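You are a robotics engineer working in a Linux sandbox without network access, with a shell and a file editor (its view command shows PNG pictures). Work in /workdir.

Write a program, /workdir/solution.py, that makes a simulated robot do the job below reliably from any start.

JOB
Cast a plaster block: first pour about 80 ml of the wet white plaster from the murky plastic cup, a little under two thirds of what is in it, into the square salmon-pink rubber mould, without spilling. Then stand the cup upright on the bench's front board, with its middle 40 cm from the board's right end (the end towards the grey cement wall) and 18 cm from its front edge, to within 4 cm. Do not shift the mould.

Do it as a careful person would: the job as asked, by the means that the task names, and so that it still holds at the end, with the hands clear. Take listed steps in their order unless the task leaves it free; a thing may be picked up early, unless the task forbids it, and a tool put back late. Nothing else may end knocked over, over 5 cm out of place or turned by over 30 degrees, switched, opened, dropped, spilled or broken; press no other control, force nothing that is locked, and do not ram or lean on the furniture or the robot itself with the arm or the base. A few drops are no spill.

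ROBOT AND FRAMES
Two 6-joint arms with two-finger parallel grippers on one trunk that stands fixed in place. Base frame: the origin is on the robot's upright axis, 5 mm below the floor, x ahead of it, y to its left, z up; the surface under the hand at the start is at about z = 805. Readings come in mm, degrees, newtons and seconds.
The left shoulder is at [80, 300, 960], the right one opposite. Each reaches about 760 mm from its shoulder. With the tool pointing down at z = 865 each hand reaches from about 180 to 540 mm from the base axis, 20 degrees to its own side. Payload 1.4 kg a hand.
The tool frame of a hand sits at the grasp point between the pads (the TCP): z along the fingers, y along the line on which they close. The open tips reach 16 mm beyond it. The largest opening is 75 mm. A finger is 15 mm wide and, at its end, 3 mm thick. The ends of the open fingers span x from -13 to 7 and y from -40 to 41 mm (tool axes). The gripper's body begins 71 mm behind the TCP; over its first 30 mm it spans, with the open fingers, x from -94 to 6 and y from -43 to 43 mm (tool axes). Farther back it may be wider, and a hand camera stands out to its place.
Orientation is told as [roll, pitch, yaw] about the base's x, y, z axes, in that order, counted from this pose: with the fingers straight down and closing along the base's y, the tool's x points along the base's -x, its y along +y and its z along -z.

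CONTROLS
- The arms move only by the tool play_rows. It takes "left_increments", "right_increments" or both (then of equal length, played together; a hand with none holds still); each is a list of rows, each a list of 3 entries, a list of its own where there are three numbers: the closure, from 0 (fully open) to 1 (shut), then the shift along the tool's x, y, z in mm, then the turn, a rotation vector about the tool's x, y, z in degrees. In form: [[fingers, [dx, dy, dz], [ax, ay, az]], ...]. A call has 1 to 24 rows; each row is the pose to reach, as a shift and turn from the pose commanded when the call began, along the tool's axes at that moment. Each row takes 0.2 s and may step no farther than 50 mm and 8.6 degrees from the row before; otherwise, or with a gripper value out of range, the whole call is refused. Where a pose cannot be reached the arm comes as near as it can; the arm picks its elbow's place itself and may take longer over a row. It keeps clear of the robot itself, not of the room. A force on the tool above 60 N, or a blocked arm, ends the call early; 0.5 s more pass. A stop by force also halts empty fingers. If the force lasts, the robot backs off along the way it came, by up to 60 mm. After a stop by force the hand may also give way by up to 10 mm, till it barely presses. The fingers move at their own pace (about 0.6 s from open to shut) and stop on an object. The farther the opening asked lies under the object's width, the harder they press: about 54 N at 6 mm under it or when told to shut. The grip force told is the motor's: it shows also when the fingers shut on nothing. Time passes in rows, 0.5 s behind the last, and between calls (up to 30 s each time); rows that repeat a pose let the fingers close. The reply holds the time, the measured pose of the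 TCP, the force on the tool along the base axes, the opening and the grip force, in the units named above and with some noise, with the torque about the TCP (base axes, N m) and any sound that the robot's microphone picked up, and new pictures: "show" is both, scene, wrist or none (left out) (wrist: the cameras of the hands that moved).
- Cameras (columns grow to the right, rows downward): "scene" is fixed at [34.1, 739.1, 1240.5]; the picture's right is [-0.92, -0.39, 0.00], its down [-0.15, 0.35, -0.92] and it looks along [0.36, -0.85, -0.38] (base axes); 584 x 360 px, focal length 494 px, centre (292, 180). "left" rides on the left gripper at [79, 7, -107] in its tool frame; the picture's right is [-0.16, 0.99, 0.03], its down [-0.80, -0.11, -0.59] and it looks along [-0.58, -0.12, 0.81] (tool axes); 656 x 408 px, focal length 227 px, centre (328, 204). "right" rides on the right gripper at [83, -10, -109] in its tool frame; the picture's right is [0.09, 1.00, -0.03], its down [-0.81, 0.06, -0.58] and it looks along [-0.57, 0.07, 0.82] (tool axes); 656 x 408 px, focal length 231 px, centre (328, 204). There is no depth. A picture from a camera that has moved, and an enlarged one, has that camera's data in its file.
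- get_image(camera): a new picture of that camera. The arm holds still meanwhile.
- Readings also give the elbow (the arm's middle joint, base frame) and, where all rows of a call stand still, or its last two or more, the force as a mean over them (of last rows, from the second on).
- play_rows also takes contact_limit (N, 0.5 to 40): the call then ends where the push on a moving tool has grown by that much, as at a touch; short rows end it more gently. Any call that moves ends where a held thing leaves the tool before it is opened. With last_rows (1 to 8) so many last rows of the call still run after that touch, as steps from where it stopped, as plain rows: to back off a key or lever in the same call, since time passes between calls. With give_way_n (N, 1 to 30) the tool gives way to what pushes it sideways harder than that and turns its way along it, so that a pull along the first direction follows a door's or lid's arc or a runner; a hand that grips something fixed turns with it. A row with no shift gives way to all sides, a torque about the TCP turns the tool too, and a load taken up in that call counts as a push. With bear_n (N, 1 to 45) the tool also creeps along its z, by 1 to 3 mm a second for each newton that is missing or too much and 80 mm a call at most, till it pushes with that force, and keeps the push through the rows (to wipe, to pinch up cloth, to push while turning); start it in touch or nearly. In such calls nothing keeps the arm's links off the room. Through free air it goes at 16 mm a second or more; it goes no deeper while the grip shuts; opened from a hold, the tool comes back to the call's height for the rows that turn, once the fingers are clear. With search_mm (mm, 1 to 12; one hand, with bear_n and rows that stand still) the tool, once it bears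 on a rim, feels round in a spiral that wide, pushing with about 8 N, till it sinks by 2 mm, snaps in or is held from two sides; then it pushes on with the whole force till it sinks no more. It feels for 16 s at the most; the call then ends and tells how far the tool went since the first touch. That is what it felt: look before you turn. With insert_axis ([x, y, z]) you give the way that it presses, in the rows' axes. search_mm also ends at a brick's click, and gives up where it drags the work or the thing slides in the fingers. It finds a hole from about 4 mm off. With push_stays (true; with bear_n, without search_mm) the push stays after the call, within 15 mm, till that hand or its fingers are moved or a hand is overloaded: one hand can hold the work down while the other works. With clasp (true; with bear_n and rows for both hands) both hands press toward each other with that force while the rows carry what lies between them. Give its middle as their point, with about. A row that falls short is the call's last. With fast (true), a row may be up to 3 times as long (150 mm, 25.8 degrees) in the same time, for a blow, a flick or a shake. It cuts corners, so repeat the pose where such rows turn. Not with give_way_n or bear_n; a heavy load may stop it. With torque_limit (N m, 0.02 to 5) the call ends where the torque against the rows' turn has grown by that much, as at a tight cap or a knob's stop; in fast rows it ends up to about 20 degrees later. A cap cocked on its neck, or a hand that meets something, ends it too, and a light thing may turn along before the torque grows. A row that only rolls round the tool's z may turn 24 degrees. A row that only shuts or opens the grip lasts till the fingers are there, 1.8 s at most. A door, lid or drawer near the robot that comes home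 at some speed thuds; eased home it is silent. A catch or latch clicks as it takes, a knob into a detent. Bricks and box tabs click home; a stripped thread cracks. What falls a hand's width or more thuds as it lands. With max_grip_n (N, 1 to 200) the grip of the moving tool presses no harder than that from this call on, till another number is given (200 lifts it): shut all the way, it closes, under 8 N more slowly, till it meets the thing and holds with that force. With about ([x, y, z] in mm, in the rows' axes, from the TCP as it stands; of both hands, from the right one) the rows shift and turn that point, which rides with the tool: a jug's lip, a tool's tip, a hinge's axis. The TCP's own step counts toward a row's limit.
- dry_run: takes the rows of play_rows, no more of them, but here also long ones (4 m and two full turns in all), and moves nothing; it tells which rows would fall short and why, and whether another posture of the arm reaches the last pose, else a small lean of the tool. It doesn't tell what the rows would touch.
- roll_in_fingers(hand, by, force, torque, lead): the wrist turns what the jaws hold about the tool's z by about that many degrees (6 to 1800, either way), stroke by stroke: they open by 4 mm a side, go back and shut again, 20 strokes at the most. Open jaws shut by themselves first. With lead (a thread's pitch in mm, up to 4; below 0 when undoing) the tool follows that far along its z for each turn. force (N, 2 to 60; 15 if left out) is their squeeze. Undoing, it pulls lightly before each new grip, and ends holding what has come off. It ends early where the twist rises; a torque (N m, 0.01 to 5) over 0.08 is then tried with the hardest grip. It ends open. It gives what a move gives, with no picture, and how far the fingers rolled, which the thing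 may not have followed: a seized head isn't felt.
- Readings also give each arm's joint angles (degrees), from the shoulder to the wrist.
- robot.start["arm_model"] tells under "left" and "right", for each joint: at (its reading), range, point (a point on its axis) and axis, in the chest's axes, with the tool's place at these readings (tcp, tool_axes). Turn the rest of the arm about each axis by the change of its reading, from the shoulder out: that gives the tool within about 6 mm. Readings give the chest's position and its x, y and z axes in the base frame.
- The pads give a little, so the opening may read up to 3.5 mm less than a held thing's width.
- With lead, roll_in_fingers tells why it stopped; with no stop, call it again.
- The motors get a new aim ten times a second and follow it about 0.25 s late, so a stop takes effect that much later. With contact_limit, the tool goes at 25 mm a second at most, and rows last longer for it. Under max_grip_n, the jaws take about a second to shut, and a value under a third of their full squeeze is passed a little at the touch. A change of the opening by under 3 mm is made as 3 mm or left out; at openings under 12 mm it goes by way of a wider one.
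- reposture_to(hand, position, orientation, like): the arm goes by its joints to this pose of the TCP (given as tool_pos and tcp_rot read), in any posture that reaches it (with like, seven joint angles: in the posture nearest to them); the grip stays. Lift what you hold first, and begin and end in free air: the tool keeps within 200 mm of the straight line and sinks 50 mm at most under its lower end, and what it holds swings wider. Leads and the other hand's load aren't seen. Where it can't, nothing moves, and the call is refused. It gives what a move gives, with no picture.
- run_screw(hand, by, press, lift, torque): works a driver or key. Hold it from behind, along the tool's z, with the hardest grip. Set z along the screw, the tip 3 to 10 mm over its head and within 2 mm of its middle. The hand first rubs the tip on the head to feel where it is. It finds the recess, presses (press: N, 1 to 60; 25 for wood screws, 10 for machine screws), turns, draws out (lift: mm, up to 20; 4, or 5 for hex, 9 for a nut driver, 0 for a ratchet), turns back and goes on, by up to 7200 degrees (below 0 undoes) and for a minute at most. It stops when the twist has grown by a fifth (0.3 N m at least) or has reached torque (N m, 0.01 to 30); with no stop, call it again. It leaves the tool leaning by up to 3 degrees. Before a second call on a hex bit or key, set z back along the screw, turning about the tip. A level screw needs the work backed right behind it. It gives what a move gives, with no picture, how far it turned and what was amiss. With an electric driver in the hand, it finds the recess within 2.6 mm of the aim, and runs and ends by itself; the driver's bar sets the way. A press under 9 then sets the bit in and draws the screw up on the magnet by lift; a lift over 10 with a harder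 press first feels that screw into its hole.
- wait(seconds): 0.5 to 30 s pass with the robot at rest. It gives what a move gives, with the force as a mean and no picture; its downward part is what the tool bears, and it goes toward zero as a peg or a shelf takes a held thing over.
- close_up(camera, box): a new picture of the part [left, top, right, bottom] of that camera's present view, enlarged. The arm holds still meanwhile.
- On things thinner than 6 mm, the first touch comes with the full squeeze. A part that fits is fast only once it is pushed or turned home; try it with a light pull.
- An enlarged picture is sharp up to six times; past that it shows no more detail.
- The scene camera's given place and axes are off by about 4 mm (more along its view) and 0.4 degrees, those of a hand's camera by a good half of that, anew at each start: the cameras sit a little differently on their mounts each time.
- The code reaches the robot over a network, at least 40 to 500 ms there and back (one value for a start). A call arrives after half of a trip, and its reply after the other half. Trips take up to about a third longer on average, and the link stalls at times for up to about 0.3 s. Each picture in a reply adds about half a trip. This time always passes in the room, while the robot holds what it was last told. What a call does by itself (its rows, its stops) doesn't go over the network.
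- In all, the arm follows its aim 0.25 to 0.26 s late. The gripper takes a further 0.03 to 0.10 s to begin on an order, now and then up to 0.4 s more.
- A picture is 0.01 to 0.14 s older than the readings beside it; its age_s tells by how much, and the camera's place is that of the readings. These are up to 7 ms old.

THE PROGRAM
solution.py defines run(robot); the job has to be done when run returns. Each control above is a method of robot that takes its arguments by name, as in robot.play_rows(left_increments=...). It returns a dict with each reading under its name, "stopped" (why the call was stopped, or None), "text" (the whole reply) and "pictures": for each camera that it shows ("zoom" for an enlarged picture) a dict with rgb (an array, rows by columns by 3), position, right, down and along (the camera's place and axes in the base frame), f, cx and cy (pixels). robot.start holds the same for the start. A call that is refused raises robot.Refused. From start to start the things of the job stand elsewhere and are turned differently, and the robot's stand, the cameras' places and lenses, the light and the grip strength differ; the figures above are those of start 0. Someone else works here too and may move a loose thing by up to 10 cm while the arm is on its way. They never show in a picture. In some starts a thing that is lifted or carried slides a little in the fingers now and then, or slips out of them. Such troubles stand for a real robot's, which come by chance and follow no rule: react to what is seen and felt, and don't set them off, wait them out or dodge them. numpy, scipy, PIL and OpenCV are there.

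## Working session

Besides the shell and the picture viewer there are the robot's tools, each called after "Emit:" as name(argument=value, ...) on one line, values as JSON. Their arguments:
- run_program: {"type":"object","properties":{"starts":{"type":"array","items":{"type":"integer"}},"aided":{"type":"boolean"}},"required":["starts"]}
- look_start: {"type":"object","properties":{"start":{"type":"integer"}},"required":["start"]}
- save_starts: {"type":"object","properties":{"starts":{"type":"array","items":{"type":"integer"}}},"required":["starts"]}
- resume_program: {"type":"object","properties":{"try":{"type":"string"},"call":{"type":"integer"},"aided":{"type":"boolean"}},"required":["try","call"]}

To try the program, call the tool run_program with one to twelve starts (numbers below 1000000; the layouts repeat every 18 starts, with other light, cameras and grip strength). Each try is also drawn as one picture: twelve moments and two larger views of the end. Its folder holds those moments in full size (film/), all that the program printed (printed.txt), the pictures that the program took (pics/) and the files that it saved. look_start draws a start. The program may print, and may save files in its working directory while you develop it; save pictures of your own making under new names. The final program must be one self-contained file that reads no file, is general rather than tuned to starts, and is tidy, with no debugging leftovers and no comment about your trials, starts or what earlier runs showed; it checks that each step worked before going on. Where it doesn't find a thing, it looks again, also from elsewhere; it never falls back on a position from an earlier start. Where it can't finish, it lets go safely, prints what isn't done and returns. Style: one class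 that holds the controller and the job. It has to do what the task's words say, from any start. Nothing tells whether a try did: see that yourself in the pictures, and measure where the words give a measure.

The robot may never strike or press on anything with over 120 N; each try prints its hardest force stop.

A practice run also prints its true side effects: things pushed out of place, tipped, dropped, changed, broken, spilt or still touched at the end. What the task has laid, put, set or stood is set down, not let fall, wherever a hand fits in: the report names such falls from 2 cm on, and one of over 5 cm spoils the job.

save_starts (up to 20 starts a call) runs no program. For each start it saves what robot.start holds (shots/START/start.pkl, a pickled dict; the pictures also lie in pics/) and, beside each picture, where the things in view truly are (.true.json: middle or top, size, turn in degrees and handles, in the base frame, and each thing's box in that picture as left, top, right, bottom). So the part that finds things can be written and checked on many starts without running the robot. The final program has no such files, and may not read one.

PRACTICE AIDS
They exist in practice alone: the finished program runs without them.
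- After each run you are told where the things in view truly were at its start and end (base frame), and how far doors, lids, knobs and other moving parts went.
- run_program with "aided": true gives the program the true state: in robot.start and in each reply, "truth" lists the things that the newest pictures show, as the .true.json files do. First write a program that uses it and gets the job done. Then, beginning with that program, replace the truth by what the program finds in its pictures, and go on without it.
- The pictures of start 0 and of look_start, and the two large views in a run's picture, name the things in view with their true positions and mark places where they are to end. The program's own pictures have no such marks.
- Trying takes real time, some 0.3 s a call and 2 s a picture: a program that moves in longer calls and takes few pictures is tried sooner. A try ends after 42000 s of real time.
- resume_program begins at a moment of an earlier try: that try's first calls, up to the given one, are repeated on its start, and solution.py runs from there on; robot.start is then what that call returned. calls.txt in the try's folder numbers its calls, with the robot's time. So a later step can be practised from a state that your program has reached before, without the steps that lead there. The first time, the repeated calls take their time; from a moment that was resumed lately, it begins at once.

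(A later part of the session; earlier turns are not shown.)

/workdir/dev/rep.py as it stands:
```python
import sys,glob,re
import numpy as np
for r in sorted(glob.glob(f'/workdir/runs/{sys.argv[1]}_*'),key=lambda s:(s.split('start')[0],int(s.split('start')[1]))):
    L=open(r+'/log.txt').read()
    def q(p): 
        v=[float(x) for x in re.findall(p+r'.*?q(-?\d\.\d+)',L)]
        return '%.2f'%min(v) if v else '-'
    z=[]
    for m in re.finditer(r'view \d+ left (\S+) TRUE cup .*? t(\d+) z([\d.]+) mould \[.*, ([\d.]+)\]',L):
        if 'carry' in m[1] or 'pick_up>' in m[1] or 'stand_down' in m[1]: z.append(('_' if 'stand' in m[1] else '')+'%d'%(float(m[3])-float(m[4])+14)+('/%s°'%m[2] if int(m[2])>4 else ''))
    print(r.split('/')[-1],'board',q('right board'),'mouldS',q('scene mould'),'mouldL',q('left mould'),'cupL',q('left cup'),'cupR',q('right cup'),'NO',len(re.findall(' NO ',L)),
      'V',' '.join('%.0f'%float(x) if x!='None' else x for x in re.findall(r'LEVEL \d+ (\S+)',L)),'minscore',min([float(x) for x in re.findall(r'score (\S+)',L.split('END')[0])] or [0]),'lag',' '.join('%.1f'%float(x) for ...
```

```bash
cd /workdir/dev; python3 rep.py 017
```

```text
017_start1 board 1.82 mouldS 1.07 mouldL 1.17 cupL 0.29 cupR 0.34 NO 233 V 124 124 minscore 2.85 lag  
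      z 0 8 _-1 -15/83° -15/83° -15/83° -15/83° -15/83° -15/83° -15/83° -15/83° -15/83° -15/83° -15/83° -15/83° -15/83° -15/83° -15/83° -15/83° -15/83° -15/83° -15/83° -15/83° -15/83° -15/83° -15/83° -15/83° -15/83° -15/83° -15/83° -15/83° -15/83° -15/83° -15/83° -15/83° -15/83° -15/83° -15/83° -15/83° -15/83° -15/83° -15/83° -15/83° -15/83° -15/83° -15/83° -15/83° -15/83° -15/83° -15/83° -15/83° -15/83° -15/83° -15/83° -15/83° -15/83° -15/83° -15/83° -15/83° -15/83° -15/83° -15/83° -15/83° -15/83° -15/83° -15/83° -15/83° -15/83° -15/83° -15/83° -15/83° -15/83° -15/83° -15/83° -15/83° -15/83° -15/83° -15/83° -15/83° -15/83° -15/83° -15/83° -15/83° -15/83° -15/83° -15/83° -15/83° -15/83° -15/83° -15/83° -15/83° -15/83° -15/83° -15/83° -15/83° -15/83° -15/83° -15/83° -15/83° -15/83° -15/83° -15/83° -15/83° -15/83° -15/83° -15/83° -15/83° -15/83° -15/83° -15/83° -15/83° -15/83° -15/83° -15/83° -15/83° -15/83° -15/83°
017_start6 board 1.65 mouldS 0.88 mouldL 1.28 cupL 1.20 cupR 1.79 NO 0 V 123 124 123 125 122 122 75 47 43 43 42 minscore 2.5 lag 4.5 5.2 4.9 
      z 0 7 0 0 _0 0 8 0 7 7 11 11 8 _-1
017_start7 board 1.94 mouldS 1.06 mouldL 1.19 cupL 0.47 cupR 0.45 NO 11 V 124 123 57 43 45 45 45 45 minscore 2.42 lag 1.8 2.4 
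      z 0 9 8/8° 14 16 13 18 20 19 18 10 _0 0 0 0 0 0 0 0 12 14 _-1
017_start11 board 1.81 mouldS 0.94 mouldL 1.23 cupL 1.72 cupR 1.84 NO 0 V 123 125 75 49 44 47 45 minscore 2.53 lag 5.5 6.3 5.8 
      z 0 8 11 11 11 10 9 _0
017_start12 board 1.76 mouldS 0.83 mouldL 1.21 cupL 1.66 cupR 1.64 NO 0 V 124 129 74 49 52 52 minscore 2.35 lag 4.2 4.2 
      z 0 11 14 13 12 11 _0
017_start13 board 1.81 mouldS 0.97 mouldL 1.14 cupL 1.46 cupR 1.65 NO 0 V 124 123 72 51 44 46 46 minscore 2.34 lag 5.5 5.7 5.3 
      z 0 9 11 12 9 11 10 _-1
017_start14 board 1.76 mouldS 0.97 mouldL 1.19 cupL 1.61 cupR 1.87 NO 0 V 124 123 70 46 52 53 minscore 2.42 lag 4.9 5.5 
      z 0 7 10 11 7 9 9 7 _-2
017_start15 board 1.76 mouldS 1.08 mouldL 1.25 cupL 1.60 cupR 1.75 NO 0 V 124 123 68 44 48 46 minscore 2.55 lag 4.1 3.9 
      z 0 13 11 9 11 12 11 _-1
017_start16 board 1.66 mouldS 0.92 mouldL 1.23 cupL 0.70 cupR 1.51 NO 5 V 124 123 124 122 124 123 73 47 43 47 minscore 2.16 lag 5.4 5.7 5.0 
      z 0 0 4 4 0/6° 1/5° _-1 0 0 8 12 _-1 0 0 10 8 8 10 9 _-1
017_start17 board 1.80 mouldS 0.91 mouldL 1.20 cupL 1.01 cupR 1.64 NO 2 V 123 123 122 122 122 122 72 51 42 45 43 minscore 2.49 lag 5.0 5.7 5.4 
      z 0 5 13 0 -2/7° -2/7° _0 0 9 14 8 12 10 7 _-1
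```

```bash
cd /workdir/dev && cat main.py
```

```text
"""Cast a plaster block: pour 80 ml from the cup into the mould, then stand the cup at its place.

The left hand does the work. It pinches the cup's wall, as a squeeze across could crack thin plastic,
and carries the cup just above the board, where a slip does no harm. Its readings are degrees off,
so it steers by outlines fitted to the pictures of its own camera. The right hand only watches.
Units are mm, degrees and ml. A "thing" is a record with a foot (the middle of its underside) and
a frame whose rows are its front, its left and its upright axis.
"""
from itertools import product
from types import SimpleNamespace as Record

import cv2
import numpy as np
from scipy import ndimage, optimize
from scipy.spatial.transform import Rotation

DOSE, DOSE_SLACK = 80.0, 3.5
PLACE_FROM_FRONT, PLACE_FROM_END, PLACE_SLACK = 180.0, 400.0, 18.0
ATTEMPTS = 12

CUP_HEIGHT, CUP_FOOT, CUP_TAPER, CUP_LIP, CUP_WALL, CUP_FLOOR = 85.0, 24.0, 0.106, 34.2, 1.0, 2.0
MOULD_HALF, MOULD_WALL, MOULD_HEIGHT = 65.0, 8.0, 28.0
BOARD_DEPTH, CORNICE_CREST, ROUGH_BOARD_Z = 277.0, 23.0, 800.0

OPEN, AJAR, NARROW, SHUT = 0.0, 0.5, 0.8, 1.0
FINGER_TIP, GRIP_DIP, GRIP_FORCE = 16.0, 41.0, 40.0
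GRIP_DEPTH, LEAST_GRIP_DEPTH, TIP_OVER_PLASTER = 20.0, 10.0, 7.0
APPROACH = [(60, 60), (0, 36), (0, 0), (0, 0)]  # stops behind and above the grip
CARRY_HEIGHT, CARRY_STEP, MOULD_BERTH = 12.0, 60.0, 145.0
POUR_SIDE, POUR_CLEARANCE = 68.0, 20.0
LOOKOUTS = {"left": [(350, 190, 995), (290, 80, 995), (300, 340, 1000)],
            "right": [(320, -320, 1000), (270, -370, 1000), (370, -370, 995)]}

UP = np.array([0.0, 0.0, 1.0])
TOOL_DOWN = np.diag([-1.0, 1.0, -1.0])
LIGHT, OLIVE, RED = 0, 1, 2  # colour channels of a view


# ---------------------------------------------------------------- geometry

def rot(vector):
    return Rotation.from_rotvec(vector, degrees=True).as_matrix()


def rotvec(matrix):
    return Rotation.from_matrix(matrix).as_rotvec(degrees=True)


def length(vector):
    return np.linalg.norm(vector, axis=-1)


def unit(vector):
    return vector / np.maximum(length(vector), 1e-9)[..., None]


def angle_between(a, b):
    return np.degrees(np.arccos(np.clip(a @ b, -1, 1)))


def direction(heading):
    return rot(UP * heading)[:, 0]


def frame_of(axis, towards):
    side = unit(np.cross(axis, towards))
    return np.array([np.cross(side, axis), side, axis])


def standing(foot, heading=0.0, axis=UP):
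    return Record(foot=np.array(foot, float), frame=frame_of(axis, direction(heading)))


def shifted(thing, offset):
    """The thing moved along its own axes."""
    return Record(foot=thing.foot + np.array(offset) @ thing.frame, frame=thing.frame)


def turned(thing, turn, pivot):
    return Record(foot=pivot + turn @ (thing.foot - pivot), frame=thing.frame @ turn.T)


def cup_radius(height):
    return CUP_FOOT + CUP_TAPER * height


def cup_volume(level, tilt):
    """What the cup holds when it leans by tilt and the surface cuts its axis at that level."""
    heights = CUP_FLOOR + (CUP_HEIGHT - CUP_FLOOR) * (np.arange(500) + 0.5) / 500
    radius = cup_radius(heights) - CUP_WALL
    chord = np.clip((heights - level) / (radius * max(np.tan(np.radians(tilt)), 0.01)), -1, 1)
    areas = radius ** 2 * (np.arccos(chord) - chord * np.sqrt(1 - chord ** 2))
    return areas.mean() * (CUP_HEIGHT - CUP_FLOOR) / 1000


def upright_level(volume):
    return optimize.brentq(lambda level: cup_volume(level, 0) - volume, 0, CUP_HEIGHT)


def brim_tilt(volume):
    """The tilt at which this volume stands level with the lip."""
    def excess(tilt):
        drop = (cup_radius(CUP_HEIGHT) - CUP_WALL) * np.tan(np.radians(tilt))
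        return cup_volume(CUP_HEIGHT - drop, tilt) - np.clip(volume, 3, 190)
    return optimize.brentq(excess, 0, 85)


def wall_grip(depth):
    """The cup in the frame of a tool whose tips pinch its right wall, that far below the rim."""
    axes = rot([np.degrees(CUP_TAPER), 0, 0]) @ rot([0, GRIP_DIP - 90, 0]) @ TOOL_DOWN
    height = CUP_HEIGHT - depth - FINGER_TIP * axes[2, 2]
    return Record(foot=np.array([3, cup_radius(height) - 2, -height]) @ axes, frame=axes)


def joint_margin(arm, position, axes):
    """How far the joints stay from their limits at a tool pose; below zero if out of reach."""
    angles = arm.at
    for _ in range(40):
        turn, shift, pins, points = np.eye(3), np.zeros(3), [], []
        for pin, point, step in zip(arm.axis, arm.point, rot(arm.axis * (angles - arm.at)[:, None])):
            pins.append(turn @ pin)
            points.append(turn @ point + shift)
            turn, shift = turn @ step, shift + turn @ (point - step @ point)
        tcp = turn @ arm.tcp + shift
        error = np.r_[position - arm.chest - tcp, 200 * np.radians(rotvec(axes @ arm.tool_axes @ turn.T))]
        if length(error) < 0.5:
            return min((angles - arm.range[:, 0]).min(), (arm.range[:, 1] - angles).min())
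        jacobian = np.hstack([np.cross(pins, tcp - points), 200 * np.array(pins)])
        change = np.degrees(np.linalg.solve(jacobian @ jacobian.T + 25 * np.eye(6), jacobian @ error))
        angles = np.clip(angles + change / max(1, abs(change).max() / 20), *arm.range.T)
    return -length(error)


# ---------------------------------------------------------------- pictures

def make_view(picture):
    """A camera with its picture in log colours, whose differences don't depend on the light."""
    r, g, b = np.moveaxis(np.log(picture["rgb"].astype(np.float32) + 10), 2, 0)
    return Record(eye=np.array(picture["position"], float),
                  axes=np.array([picture["right"], picture["down"], picture["along"]], float),
                  f=picture["f"], centre=np.array([picture["cx"], picture["cy"]]) - 0.5,
                  colour=np.dstack([(r + g + b) / 3, 2 * g - r - b, r - g]), free=np.ones(r.shape, np.uint8))


def project(view, points):
    local = (points - view.eye) @ view.axes.T
    return view.centre + view.f * local[..., :2] / np.maximum(local[..., 2:], 1.0)


def pixels_per_mm(view, point):
    return view.f / max((point - view.eye) @ view.axes[2], 60)


def sample(image, pixels):
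    flat = np.clip(pixels.reshape(-1, 2), -9, 9999).astype(np.float32)
    found = cv2.remap(image, np.resize(flat, (len(flat) // 1000 + 1, 1000, 2)), None, cv2.INTER_LINEAR)
    return found.reshape((-1,) + image.shape[2:])[:len(flat)].reshape(pixels.shape[:-1] + image.shape[2:])


def mask_gripper(view, tcp, axes, gap, fingers):
    parts = [list(product((-94, 7), (-60, 60), (-64, -85))), list(product((-94, 0), (-45, 45), (-80, -150)))]
    for side in (-1, 1) if fingers else ():
        parts.append([(x, side * (gap / 2 + y), 18) for x in (-13, 7) for y in (0, 5)]
                     + [(x, side * (gap / 2 + y), -62) for x in (-94, 7) for y in (0, 33)])
    for part in parts:
        corners = project(view, tcp + np.array(part) @ axes.T).round().astype(np.int32)
        cv2.fillConvexPoly(view.free, cv2.convexHull(corners), 0)


def contrast(view, image, inner, outer, limit):
    """The step in the image between pairs of points, as a share of limit, and which pairs are in sight."""
    inner, outer = project(view, inner), project(view, outer)
    seen = sample(view.free, inner) * sample(view.free, outer)
    return np.clip((sample(image, inner) - sample(image, outer)) / limit, -1, 1) * seen, seen


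def cup_scores(view, feet, _heading):
    """How much it looks as if an olive cup with a bright filling stood on each of the feet."""
    colour = cv2.GaussianBlur(view.colour, (0, 0), 1.1)
    away = unit((feet - view.eye) * [1, 1, 0])
    frames = np.stack([away, np.cross(UP, away), np.broadcast_to(UP, away.shape)], 1)

    def place(pairs):
        return [feet[:, None] + np.array(spots, float) @ frames for spots in zip(*pairs)]

    inner, outer = place([((0, s * (cup_radius(h) - 6), h), (0, s * (cup_radius(h) + 7), h))
                          for s in (-1, 1) for h in range(10, 80, 11)]
                         + [((-18, s, 8), (-32, 1.5 * s, -5)) for s in (-10, 10)]
                         + [((28, s, 79), (42, 1.4 * s, 93)) for s in (-15, 0, 15)])
    wall, seen = contrast(view, colour[..., OLIVE] - 0.3 * colour[..., LIGHT], inner, outer, 0.1)
    wall = (wall - 0.3 * seen).mean(1)
    level, above = 0.7 * CUP_HEIGHT, 0.87 * CUP_HEIGHT
    inner, outer = place([((16, s, level), (28, 1.4 * s, above)) for s in (-10, 0, 10)]
                         + [((16, s, level), (-25, s, level / 2)) for s in (-10, 10)]
                         + [((14, 1.2 * s, level), (10, 3.1 * s, above)) for s in (-10, 10)])
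    ray = view.eye - inner
    at_rim = inner + ray * (CUP_HEIGHT - level) / np.maximum(ray[..., 2:], 1) - feet[:, None]
    bare = length(at_rim[..., :2]) < CUP_LIP - 2
    plaster, seen = contrast(view, colour[..., LIGHT], inner, outer, np.where(bare, 0.7, 0.15))
    return (0.6 * wall + 0.4 * ((plaster - 0.3 * seen) * np.where(bare, 1.5, 0.7)).mean(1)) / 0.7


def mould_scores(view, feet, heading):
    """How much it looks as if a square salmon wall stood round each of the feet."""
    salmon = cv2.GaussianBlur(view.colour @ np.float32([0.25, -0.5, 1.0]), (0, 0), 0.9)
    ring = np.array([rot(UP * (heading + turn)) @ [1, along, 0]
                     for turn in range(0, 360, 90) for along in np.linspace(-0.85, 0.85, 5)])
    inner = feet[:, None] + ring * (MOULD_HALF - MOULD_WALL / 2) + UP * MOULD_HEIGHT
    outer = feet[:, None] + ring * (MOULD_HALF + 12)
    outer[..., 2] += MOULD_HEIGHT * (((view.eye - outer) * np.repeat(ring[2::5], 5, 0)).sum(-1) < 0)
    step, seen = contrast(view, salmon, inner, outer, 0.2)
    return (step - 0.3 * seen).mean(1) / 0.7


# An outline is a list of (straight pieces, a point inside, which colour channels fall on going out).

def chords(points):
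    return np.stack([points[:-1], points[1:]], 1)


def arc(radius, height, start, end, count):
    angle = np.linspace(start, end, count + 1)
    radius = radius * (1 + (angle[1] - angle[0]) ** 2 / 12)
    return chords(np.c_[radius * np.cos(angle), radius * np.sin(angle), np.full(count + 1, height)])


def cup_outline(view, cup):
    frame = frame_of(cup.frame[2], view.eye - cup.foot)
    reach, _, height = frame @ (view.eye - cup.foot)
    limb = np.arccos(np.clip(cup_radius(height) / reach, -0.95, 0.95))
    near, far = (-limb, limb), (limb, 2 * np.pi - limb)
    heights = np.linspace(4, CUP_HEIGHT - 7, 8)
    radii = cup_radius(heights)
    sides = [chords(np.c_[radii * np.cos(limb), s * radii * np.sin(limb), heights]) for s in (-1, 1)]
    outer_rim, inner_rim = (far, near) if height > CUP_HEIGHT else (near, far)
    middle = UP * CUP_HEIGHT / 2
    edges = [(np.vstack(sides), middle, (0, 1, 0)),
             (arc(CUP_FOOT, 0.3, *(near if height > 0 else far), 6), middle, (0, 1, 0)),
             (arc(CUP_LIP, CUP_HEIGHT, *outer_rim, 8), middle, (0, 1, 0))]
    if abs(height - CUP_HEIGHT) > 0.18 * reach:
        edges.append((arc(CUP_LIP, CUP_HEIGHT, *inner_rim, 8)[1:-1], UP * CUP_HEIGHT, (1, 0, 0)))
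    return [(cup.foot + pieces @ frame, cup.foot + inside @ frame, fall) for pieces, inside, fall in edges]


def mould_outline(view, mould):
    """Both edges of each wall's bright top, and the foot of the walls that face the camera."""
    outer, inner, top = MOULD_HALF - 0.7, MOULD_HALF - MOULD_WALL + 0.7, MOULD_HEIGHT - 0.7
    edges = []
    for turn in range(0, 360, 90):
        frame = rot(UP * turn) @ mould.frame
        if frame[0] @ (view.eye - mould.foot) > MOULD_HALF + 10:
            lines = [(inner, top, (-1, 0, 0)), (outer, top, (1, 0, 0)), (outer, 1, (1, 0, 0.5))]
        else:
            lines = [(inner, top, (-1, 0, 0)), (outer, top, (0.7, 0, 1))]
        for half, height, fall in lines:
            pieces = chords(np.linspace((half, 9 - half, height), (half, half - 9, height), 5))
            edges.append((mould.foot + pieces @ frame, mould.foot + frame[2] * height, fall))
    return edges


def board_outline(_view, board):
    """From the front right corner: front edge, right end, and foot and crest of the cornice behind."""
    lines = [((0, 10, 0), (0, 650, 0), 14, (0.5, 0, 1)),
             ((10, 0, 0), (BOARD_DEPTH - 15, 0, 0), 10, (1, 0, 0.5)),
             ((BOARD_DEPTH, 10, 0), (BOARD_DEPTH, 750, 0), 12, (1, 0, 0)),
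             ((BOARD_DEPTH + 2, 10, CORNICE_CREST), (BOARD_DEPTH + 2, 750, CORNICE_CREST), 10, (-1, 0, 0))]
    inside = shifted(board, [BOARD_DEPTH / 2, 200, 0]).foot
    return [(board.foot + chords(np.linspace(start, end, count + 1)) @ board.frame, inside, fall)
            for start, end, count, fall in lines]


CUP = Record(name="cup", height=CUP_HEIGHT, radius=52, scores=cup_scores, outline=cup_outline, quality=1.1)
MOULD = Record(name="mould", height=MOULD_HEIGHT, radius=80, scores=mould_scores, outline=mould_outline, quality=0.7)
BOARD = Record(name="board", height=0, outline=board_outline, quality=1.35)


def edge_evidence(view, outline, reach, blur):
    """For each piece of an outline, how edge-like the picture is at offsets along the piece's normal."""
    pieces = np.vstack([edge[0] for edge in outline])
    inside, falls = (np.vstack([np.broadcast_to(edge[k], (len(edge[0]), 3)) for edge in outline]) for k in (1, 2))
    ends = project(view, pieces)
    middle, along = ends.mean(1), ends[:, 1] - ends[:, 0]
    normal = unit(along[:, ::-1] * [1, -1])
    normal *= np.where(((middle - project(view, inside)) * normal).sum(1) < 0, -1, 1)[:, None]
    step = blur / 2.5
    count = int(reach / step) + 30
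    spots = (middle[:, None, None] + np.arange(-count, count + 1)[:, None, None] * step * normal[:, None, None]
             + np.linspace(-0.48, 0.48, 24)[:, None] * along[:, None, None])
    colour = cv2.GaussianBlur(view.colour, (0, 0), step) if step > 0.8 else view.colour
    drop = -6.3 * ndimage.gaussian_filter1d(sample(colour, spots).mean(2), 2.5, axis=1, order=1)
    seen = ndimage.minimum_filter1d(sample(view.free, spots).min(2), 11, axis=1) > 0
    seen[:, [0, -1]] = False
    drop /= 1.5 * np.median(np.abs(drop[seen]), axis=0) + 0.003 if seen.any() else 1
    strength = 2.5 * np.tanh(np.log1p((drop ** 2).sum(-1) / 4) / 2.5) + 0.8 * np.tanh((drop * falls[:, None]).sum(-1) / 3)
    usual = (strength * seen).sum(1, keepdims=True) / np.maximum(seen.sum(1, keepdims=True), 1)
    return pieces.mean(1), normal / step, np.where(seen, strength - usual, 0.3), seen


def fit(view, kind, thing, spread):
    """Shift and turn a thing, from coarse to fine, till its outline lies on the picture's edges.

    spread tells how far off it may be: three shifts and three turns, along the base's axes.
    """
    random = np.random.default_rng(0)
    spread, total = np.array(spread, float) + 1e-3, np.zeros(6)
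    scale, width = pixels_per_mm(view, thing.foot), max(spread[:3].max(), 4)
    for share, blur in ((1, width / 6), (0.4, width / 12), (0.2, 0.4), (0.08, 0.3)):
        spots, normal, table, seen = edge_evidence(view, kind.outline(view, thing), 3 * share * width * scale,
< truncated lines 310-432 >
....grip.foot, frame=self.grip.frame @ axes.T)

    def tool_for(self, cup):
        """The tool's pose that has the cup in the grip."""
        axes = cup.frame.T @ self.grip.frame
        return cup.foot - axes @ self.grip.foot, axes

    def azimuth(self, point):
        x, y, _ = point - self.arm.chest - self.arm.point[0]
        return np.degrees(np.arctan2(y, x))

    def site_at(self, point):
        """A spot on the board as the left hand will see it: the error of its readings swings with the arm."""
        swing = rot(UP * (self.azimuth(point) - self.azimuth(self.site.foot)))
        return standing([*point[:2], self.site.foot[2]], self.azimuth(point), swing @ self.site.frame[2])

    def beside_mould(self, point):
        """The spot clear of the mould on the way from it to a point."""
        away = (point - self.target.foot) * [1, 1, 0]
        return self.site_at(self.target.foot + unit(away) * min(length(away), MOULD_BERTH))

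    def go_to_lookout(self, hand, number):
        position, axes = self.pose(hand)
        lookout = np.array(LOOKOUTS[hand][number], float)
        rise = [(np.r_[position[:2], lookout[2] - 30], axes)] if position[2] < lookout[2] - 60 else []
        self.move(rise + [(lookout, TOOL_DOWN)], speed=30, spin=6, hand=hand)

    # ---- seeing

    def view(self, camera, middle=None, radius=None, fingers=True):
        """A picture; with middle and radius, enlarged on that ball."""
        view = make_view(self.robot.get_image(camera=camera)["pictures"][camera])
        if middle is not None:
            spot, half = project(view, middle), radius * pixels_per_mm(view, middle)
            box = np.clip([spot - half, spot + half], 0, view.free.shape[::-1]).astype(int)
            if (box[1] - box[0]).min() > 20 and 2 * half < len(view.free):
                view = make_view(self.robot.close_up(camera=camera, box=box.ravel().tolist())["pictures"]["zoom"])
        if camera in LOOKOUTS:
            mask_gripper(view, *self.pose(camera), self.readings[camera + "_finger_gap"], fingers)
        return view

    def measure(self, camera, kind, guess, shift, lean, fingers=True):
        """The thing as this camera sees it, about shift and lean from the guess; None if it isn't there."""
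        view = self.view(camera, shifted(guess, UP * kind.height / 2).foot, kind.radius + 2.5 * shift, fingers)
        spread = np.array([shift, shift, shift, lean, lean, 5 * (kind is MOULD)], float)
        thing = (wide_fit if shift > 6 else fit)(view, kind, guess, spread)
        thing.camera, thing.view = camera, view
        self.debug = thing  #DEV
        return thing if thing.quality > kind.quality else None

    def search(self, kind, cameras):
        """Look over the board for the likeliest spots and check them close up."""
        x, y = np.meshgrid(np.arange(230, 640, 5.0), np.arange(-320, 480, 5.0), indexing="ij")
        feet = np.c_[x.ravel(), y.ravel(), np.full(x.size, ROUGH_BOARD_Z)]
        headings = range(0, 90, 10) if kind is MOULD else [0]
        maps = {}
        for camera in cameras:
            view = self.view(camera)
            maps[camera] = np.array([kind.scores(view, feet, heading) for heading in headings])
        votes = sum(ndimage.maximum_filter(np.maximum(scores.max(0), 0).reshape(x.shape), 7) ** 2
                    for scores in maps.values()).ravel()
        for _ in range(3):
            distance = length(feet - feet[votes.argmax()])
            votes[distance < 60] = 0
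            for camera, scores in maps.items():
                heading, spot = np.unravel_index(np.where(distance < 35, scores, -1).argmax(), scores.shape)
                if scores[heading, spot] > 0.1:
                    guess = standing(feet[spot], headings[heading])
                    thing = self.measure(camera, kind, guess, 9, 0.5 if camera == "scene" else 2.5)
                    if thing:
                        return thing
        return None

    def find(self, kind):
        for number in range(len(LOOKOUTS["left"])):
            self.go_to_lookout("left", number)
            thing = self.search(kind, ("scene", "left", "right"))
            if thing:
                return thing
        raise RuntimeError(f"no upright {kind.name} is to be seen")

    def find_place(self):
        for number in range(len(LOOKOUTS["right"])):
            self.go_to_lookout("right", number)
            view = self.view("right")
            board = max((fit(view, BOARD, standing([x, y, ROUGH_BOARD_Z]), [25, 25, 9, 2, 2, 5])
                         for x in range(230, 360, 60) for y in range(-620, -370, 60)), key=lambda b: b.quality)
            self.log_board(view, board)  #DEV
            if board.quality > BOARD.quality:
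                return shifted(board, [PLACE_FROM_FRONT, PLACE_FROM_END, 0])
        raise RuntimeError("the board's front edge and right end are not to be seen")

    def sight_mould(self):
        """Look at the mould with the left hand, from nearly the posture in which it will pour."""
        self.mould = self.find(MOULD)
        spot = standing(self.mould.foot, self.azimuth(self.mould.foot) + 15)
        for dip, back, up in ((60, 50, 130), (70, 50, 155)):
            axes = spot.frame.T @ rot([0, dip - 90, 0]) @ TOOL_DOWN
            self.settle((shifted(spot, [-back, 0, up]).foot, axes), tolerance=12, speed=20)
            self.target = self.measure("left", MOULD, self.mould, 15, 3)
            if self.target:
                return
        raise RuntimeError("the mould is not where it was")

    def check_mould(self, sightings):
        """Make sure that a camera still sees the mould where it saw it before."""
        for mould in sightings:
            seen = self.measure(mould.camera, MOULD, mould, 5, 1)
            if seen and length((seen.foot - mould.foot)[:2]) < 16:
                return
        raise RuntimeError("the mould is not where it was")

    def watch_grip(self):
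        """See how the cup sits in the fingers now."""
        for shift, lean in ((3, 3), (10, 6)):
            cup = self.measure("left", CUP, self.held_cup(), shift, lean, fingers=False)
            if cup and cup.quality > CUP.quality + 0.3:
                break
        if not cup:
            raise RuntimeError("the cup is not to be seen in the fingers")
        position, axes = self.pose()
        self.grip = Record(foot=(cup.foot - position) @ axes, frame=frame_of(cup.frame[2] @ axes, self.grip.frame[0]))
        self.log_grip()  #DEV
        return cup

    def check_grip(self):
        self.watch_grip()
        if CUP_HEIGHT - (FINGER_TIP * UP - self.grip.foot) @ self.grip.frame[2] < LEAST_GRIP_DEPTH:
            raise RuntimeError("the cup has slid in the fingers")

    # ---- handling the cup

    def pick_up(self):
        cup = self.find(CUP)
        from_right = self.measure("right", CUP, cup, 15, 2.5)
        heading, volumes = self.azimuth(cup.foot), []
        self.grip, self.closure = wall_grip(GRIP_DEPTH), AJAR
        for stop, (back, up) in enumerate(APPROACH):
            site = standing(cup.foot, heading, cup.frame[2])
            self.settle(self.tool_for(shifted(site, [-back, 0, up])), tolerance=2 + up / 12, speed=6 + up / 5)
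            cup = self.measure("left", CUP, site, *((5, 1) if stop else (15, 3)))
            if not cup or (stop and length(cup.foot - site.foot) > 15):
                raise RuntimeError("the cup is not where it was")
            if up:
                volumes += filter(None, [plaster_volume(cup.view, cup, cup.frame[2], 10, 175)])
                if not volumes:
                    raise RuntimeError("the plaster's level is not to be seen")
                free = CUP_HEIGHT - upright_level(max(volumes)) - TIP_OVER_PLASTER
                self.grip = wall_grip(np.clip(free, LEAST_GRIP_DEPTH + 4, GRIP_DEPTH))
        if np.ptp(volumes) > 8:
            raise RuntimeError("the plaster's level is unclear")
        self.content = np.mean(volumes)
        self.first_content = self.first_content or self.content
        self.site = standing(cup.foot, heading, cup.frame[2])
        if from_right:
            self.right_to_left = cup.foot - from_right.foot
        self.set_fingers(SHUT)
        self.hover(CARRY_HEIGHT)
        self.check_grip()

    def hover(self, height):
        self.settle(self.tool_for(shifted(self.site, UP * height)), tolerance=4 + height / 12, speed=10)

    def carry(self, point):
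        """Take the cup along the board in short steps, with a look at the grip after each."""
        count = int(np.ceil(length((point - self.site.foot)[:2]) / CARRY_STEP - 0.01))
        for spot in np.linspace(self.site.foot, point, count + 1)[1:]:
            self.site = self.site_at(spot)
            self.hover(CARRY_HEIGHT)
            self.check_grip()

    def stand_down(self):
        """Lower the cup till the board stops the hand, and open. Friction can stall the hand briefly in the air."""
        self.hover(np.clip(self.held_cup().foot[2] - self.site.foot[2], 3, CARRY_HEIGHT))
        stalls = 0
        for _ in range(24):
            position, axes = self.pose()
            self.move([(position - 4 * self.site.frame[2], axes)])
            stalls = stalls + 1 if position[2] - self.pose()[0][2] < 1.4 else 0
            if stalls >= 2 + np.clip(self.held_cup().foot[2] - self.site.foot[2], 0, 4):
                self.view("left")  #DEV
                return self.set_fingers(AJAR)
        raise RuntimeError("the cup does not meet the board")

    def withdraw(self):
        if self.closure == SHUT:
            self.set_fingers(AJAR)
        position, axes = self.pose()
        if position[2] < ROUGH_BOARD_Z + CUP_HEIGHT + 50:
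            self.move([(position + 65 * UP, axes)], speed=8)
        self.closure = OPEN
        self.go_to_lookout("left", 0)

    # ---- pouring

    def still_to_pour(self):
        return DOSE - (self.first_content - self.content)

    def pouring_pose(self, tilt, heading):
        """The tool's pose with the cup's lip over the mould's middle and its foot clear of the wall."""
        up = self.site_at(self.target.foot).frame[2]
        cup = standing(self.site_at(self.target.foot).foot, heading, up)
        out = direction(POUR_SIDE) @ cup.frame
        hang = CUP_HEIGHT * np.cos(np.radians(tilt)) - (CUP_LIP - CUP_FOOT) * np.sin(np.radians(tilt))
        lip = cup.foot + up * (MOULD_HEIGHT + POUR_CLEARANCE + max(hang, 10))
        cup.foot = lip - CUP_LIP * out - CUP_HEIGHT * up
        return self.tool_for(turned(cup, rot(np.cross(up, out) * tilt), lip))

    def tip(self, tilt, pace=4.0, hold=0.0):
        """Turn the cup about its lip, by pace degrees a row, and keep it there for hold seconds."""
        tilts = np.linspace(self.tilt, tilt, int(abs(tilt - self.tilt) / pace) + 2)[1:]
        self.tilt = tilt
        self.move([self.pouring_pose(t, self.pour_heading) for t in tilts], speed=20, spin=7)
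        if hold:
            self.readings = self.robot.wait(seconds=hold)

    def go_over_mould(self):
        if self.mould.camera != "left":
            self.check_mould([self.mould])
        self.carry(self.beside_mould(self.site.foot).foot)
        self.hover(MOULD_HEIGHT + POUR_CLEARANCE)
        self.pour_heading = max(self.azimuth(self.target.foot) + np.array([15, 25, 5]), key=lambda heading: min(
            18, *(joint_margin(self.arm, *self.pouring_pose(tilt, heading)) for tilt in (0, 40, 80))))
        self.settle(self.pouring_pose(0, self.pour_heading), tolerance=6, speed=12)

    def leave_mould(self):
        """Right the cup, let it drip off, and take it to above the site."""
        self.tip(0, hold=1.0)
        self.hover(MOULD_HEIGHT + POUR_CLEARANCE)
        self.pour_heading = None

    def pour(self):
        """Pour in portions. The level after each tells how much farther than water the plaster must be tipped."""
        self.go_over_mould()
        up = self.site_at(self.target.foot).frame[2]
        rest_tilt, lag = min(26, brim_tilt(self.content) - 14), 0.0
        self.tip(rest_tilt)
        for _ in range(6):
            self.check_mould([self.mould, self.target])
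            self.check_grip()
            wanted = self.content - min(self.still_to_pour(), 0.9 * DOSE)
            tilt = brim_tilt(wanted) + lag
            self.tip(min(brim_tilt(self.content) + lag, tilt) - 4)
            if tilt - self.tilt > 14:
                self.tip(tilt - 7, pace=1.5)
            self.tip(tilt, pace=1.5, hold=2.5)
            tilt = angle_between(self.watch_grip().frame[2], up)
            self.tip(rest_tilt, pace=6, hold=2.0)
            cup = self.watch_grip()
            volume = plaster_volume(cup.view, cup, up, max(wanted - 25, 5), self.content + 4)
            if not volume:
                raise RuntimeError("the plaster's level is not to be seen")
            self.content, lag = volume, np.clip(tilt - brim_tilt(volume), -8, 14)
            log("POUR", tilt, volume, lag)  #DEV
            if self.still_to_pour() < DOSE_SLACK:
                return
        raise RuntimeError("too little plaster comes out")

    # ---- the job

    def put_in_place(self):
        goal = self.place.foot + self.right_to_left
        if self.pour_heading is not None:
            self.site = self.beside_mould(goal)
            self.leave_mould()
            self.hover(CARRY_HEIGHT)
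            self.check_grip()
        self.carry(goal)
        self.stand_down()
        self.withdraw()
        cup = self.measure("right", CUP, self.place, 12, 1)
        if not cup or length((cup.foot - self.place.foot)[:2]) > PLACE_SLACK:
            raise RuntimeError("the cup is not to be seen at its place")

    def let_go(self):
        """Stand the cup on the board, if it is still held, and take the hand away."""
        steps = [self.withdraw]
        if self.cup_in_fingers():
            steps[:0] = [self.stand_down] if self.pour_heading is None else [self.leave_mould, self.stand_down]
        for step in steps:
            try:
                step()
            except (RuntimeError, self.robot.Refused) as trouble:
                print(f"On letting go: {trouble}.")
        self.tilt, self.pour_heading = 0.0, None

    def work(self):
        for _ in range(ATTEMPTS):
            try:
                self.place = self.place or self.find_place()
                if self.still_to_pour() > DOSE_SLACK:
                    self.sight_mould()
                self.pick_up()
                if self.still_to_pour() > 2 * DOSE_SLACK:
                    self.pour()
                self.put_in_place()
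                print(f"Poured {DOSE - self.still_to_pour():.0f} ml; the cup stands at its place.")
                return
            except (RuntimeError, self.robot.Refused) as trouble:
                print(f"Starting afresh: {trouble}.")
                self.let_go()
        print(f"Not done: the cup is not at its place, and {max(self.still_to_pour(), 0):.0f} ml are still to pour.")


def run(robot):
    PlasterCaster(robot).work()
```

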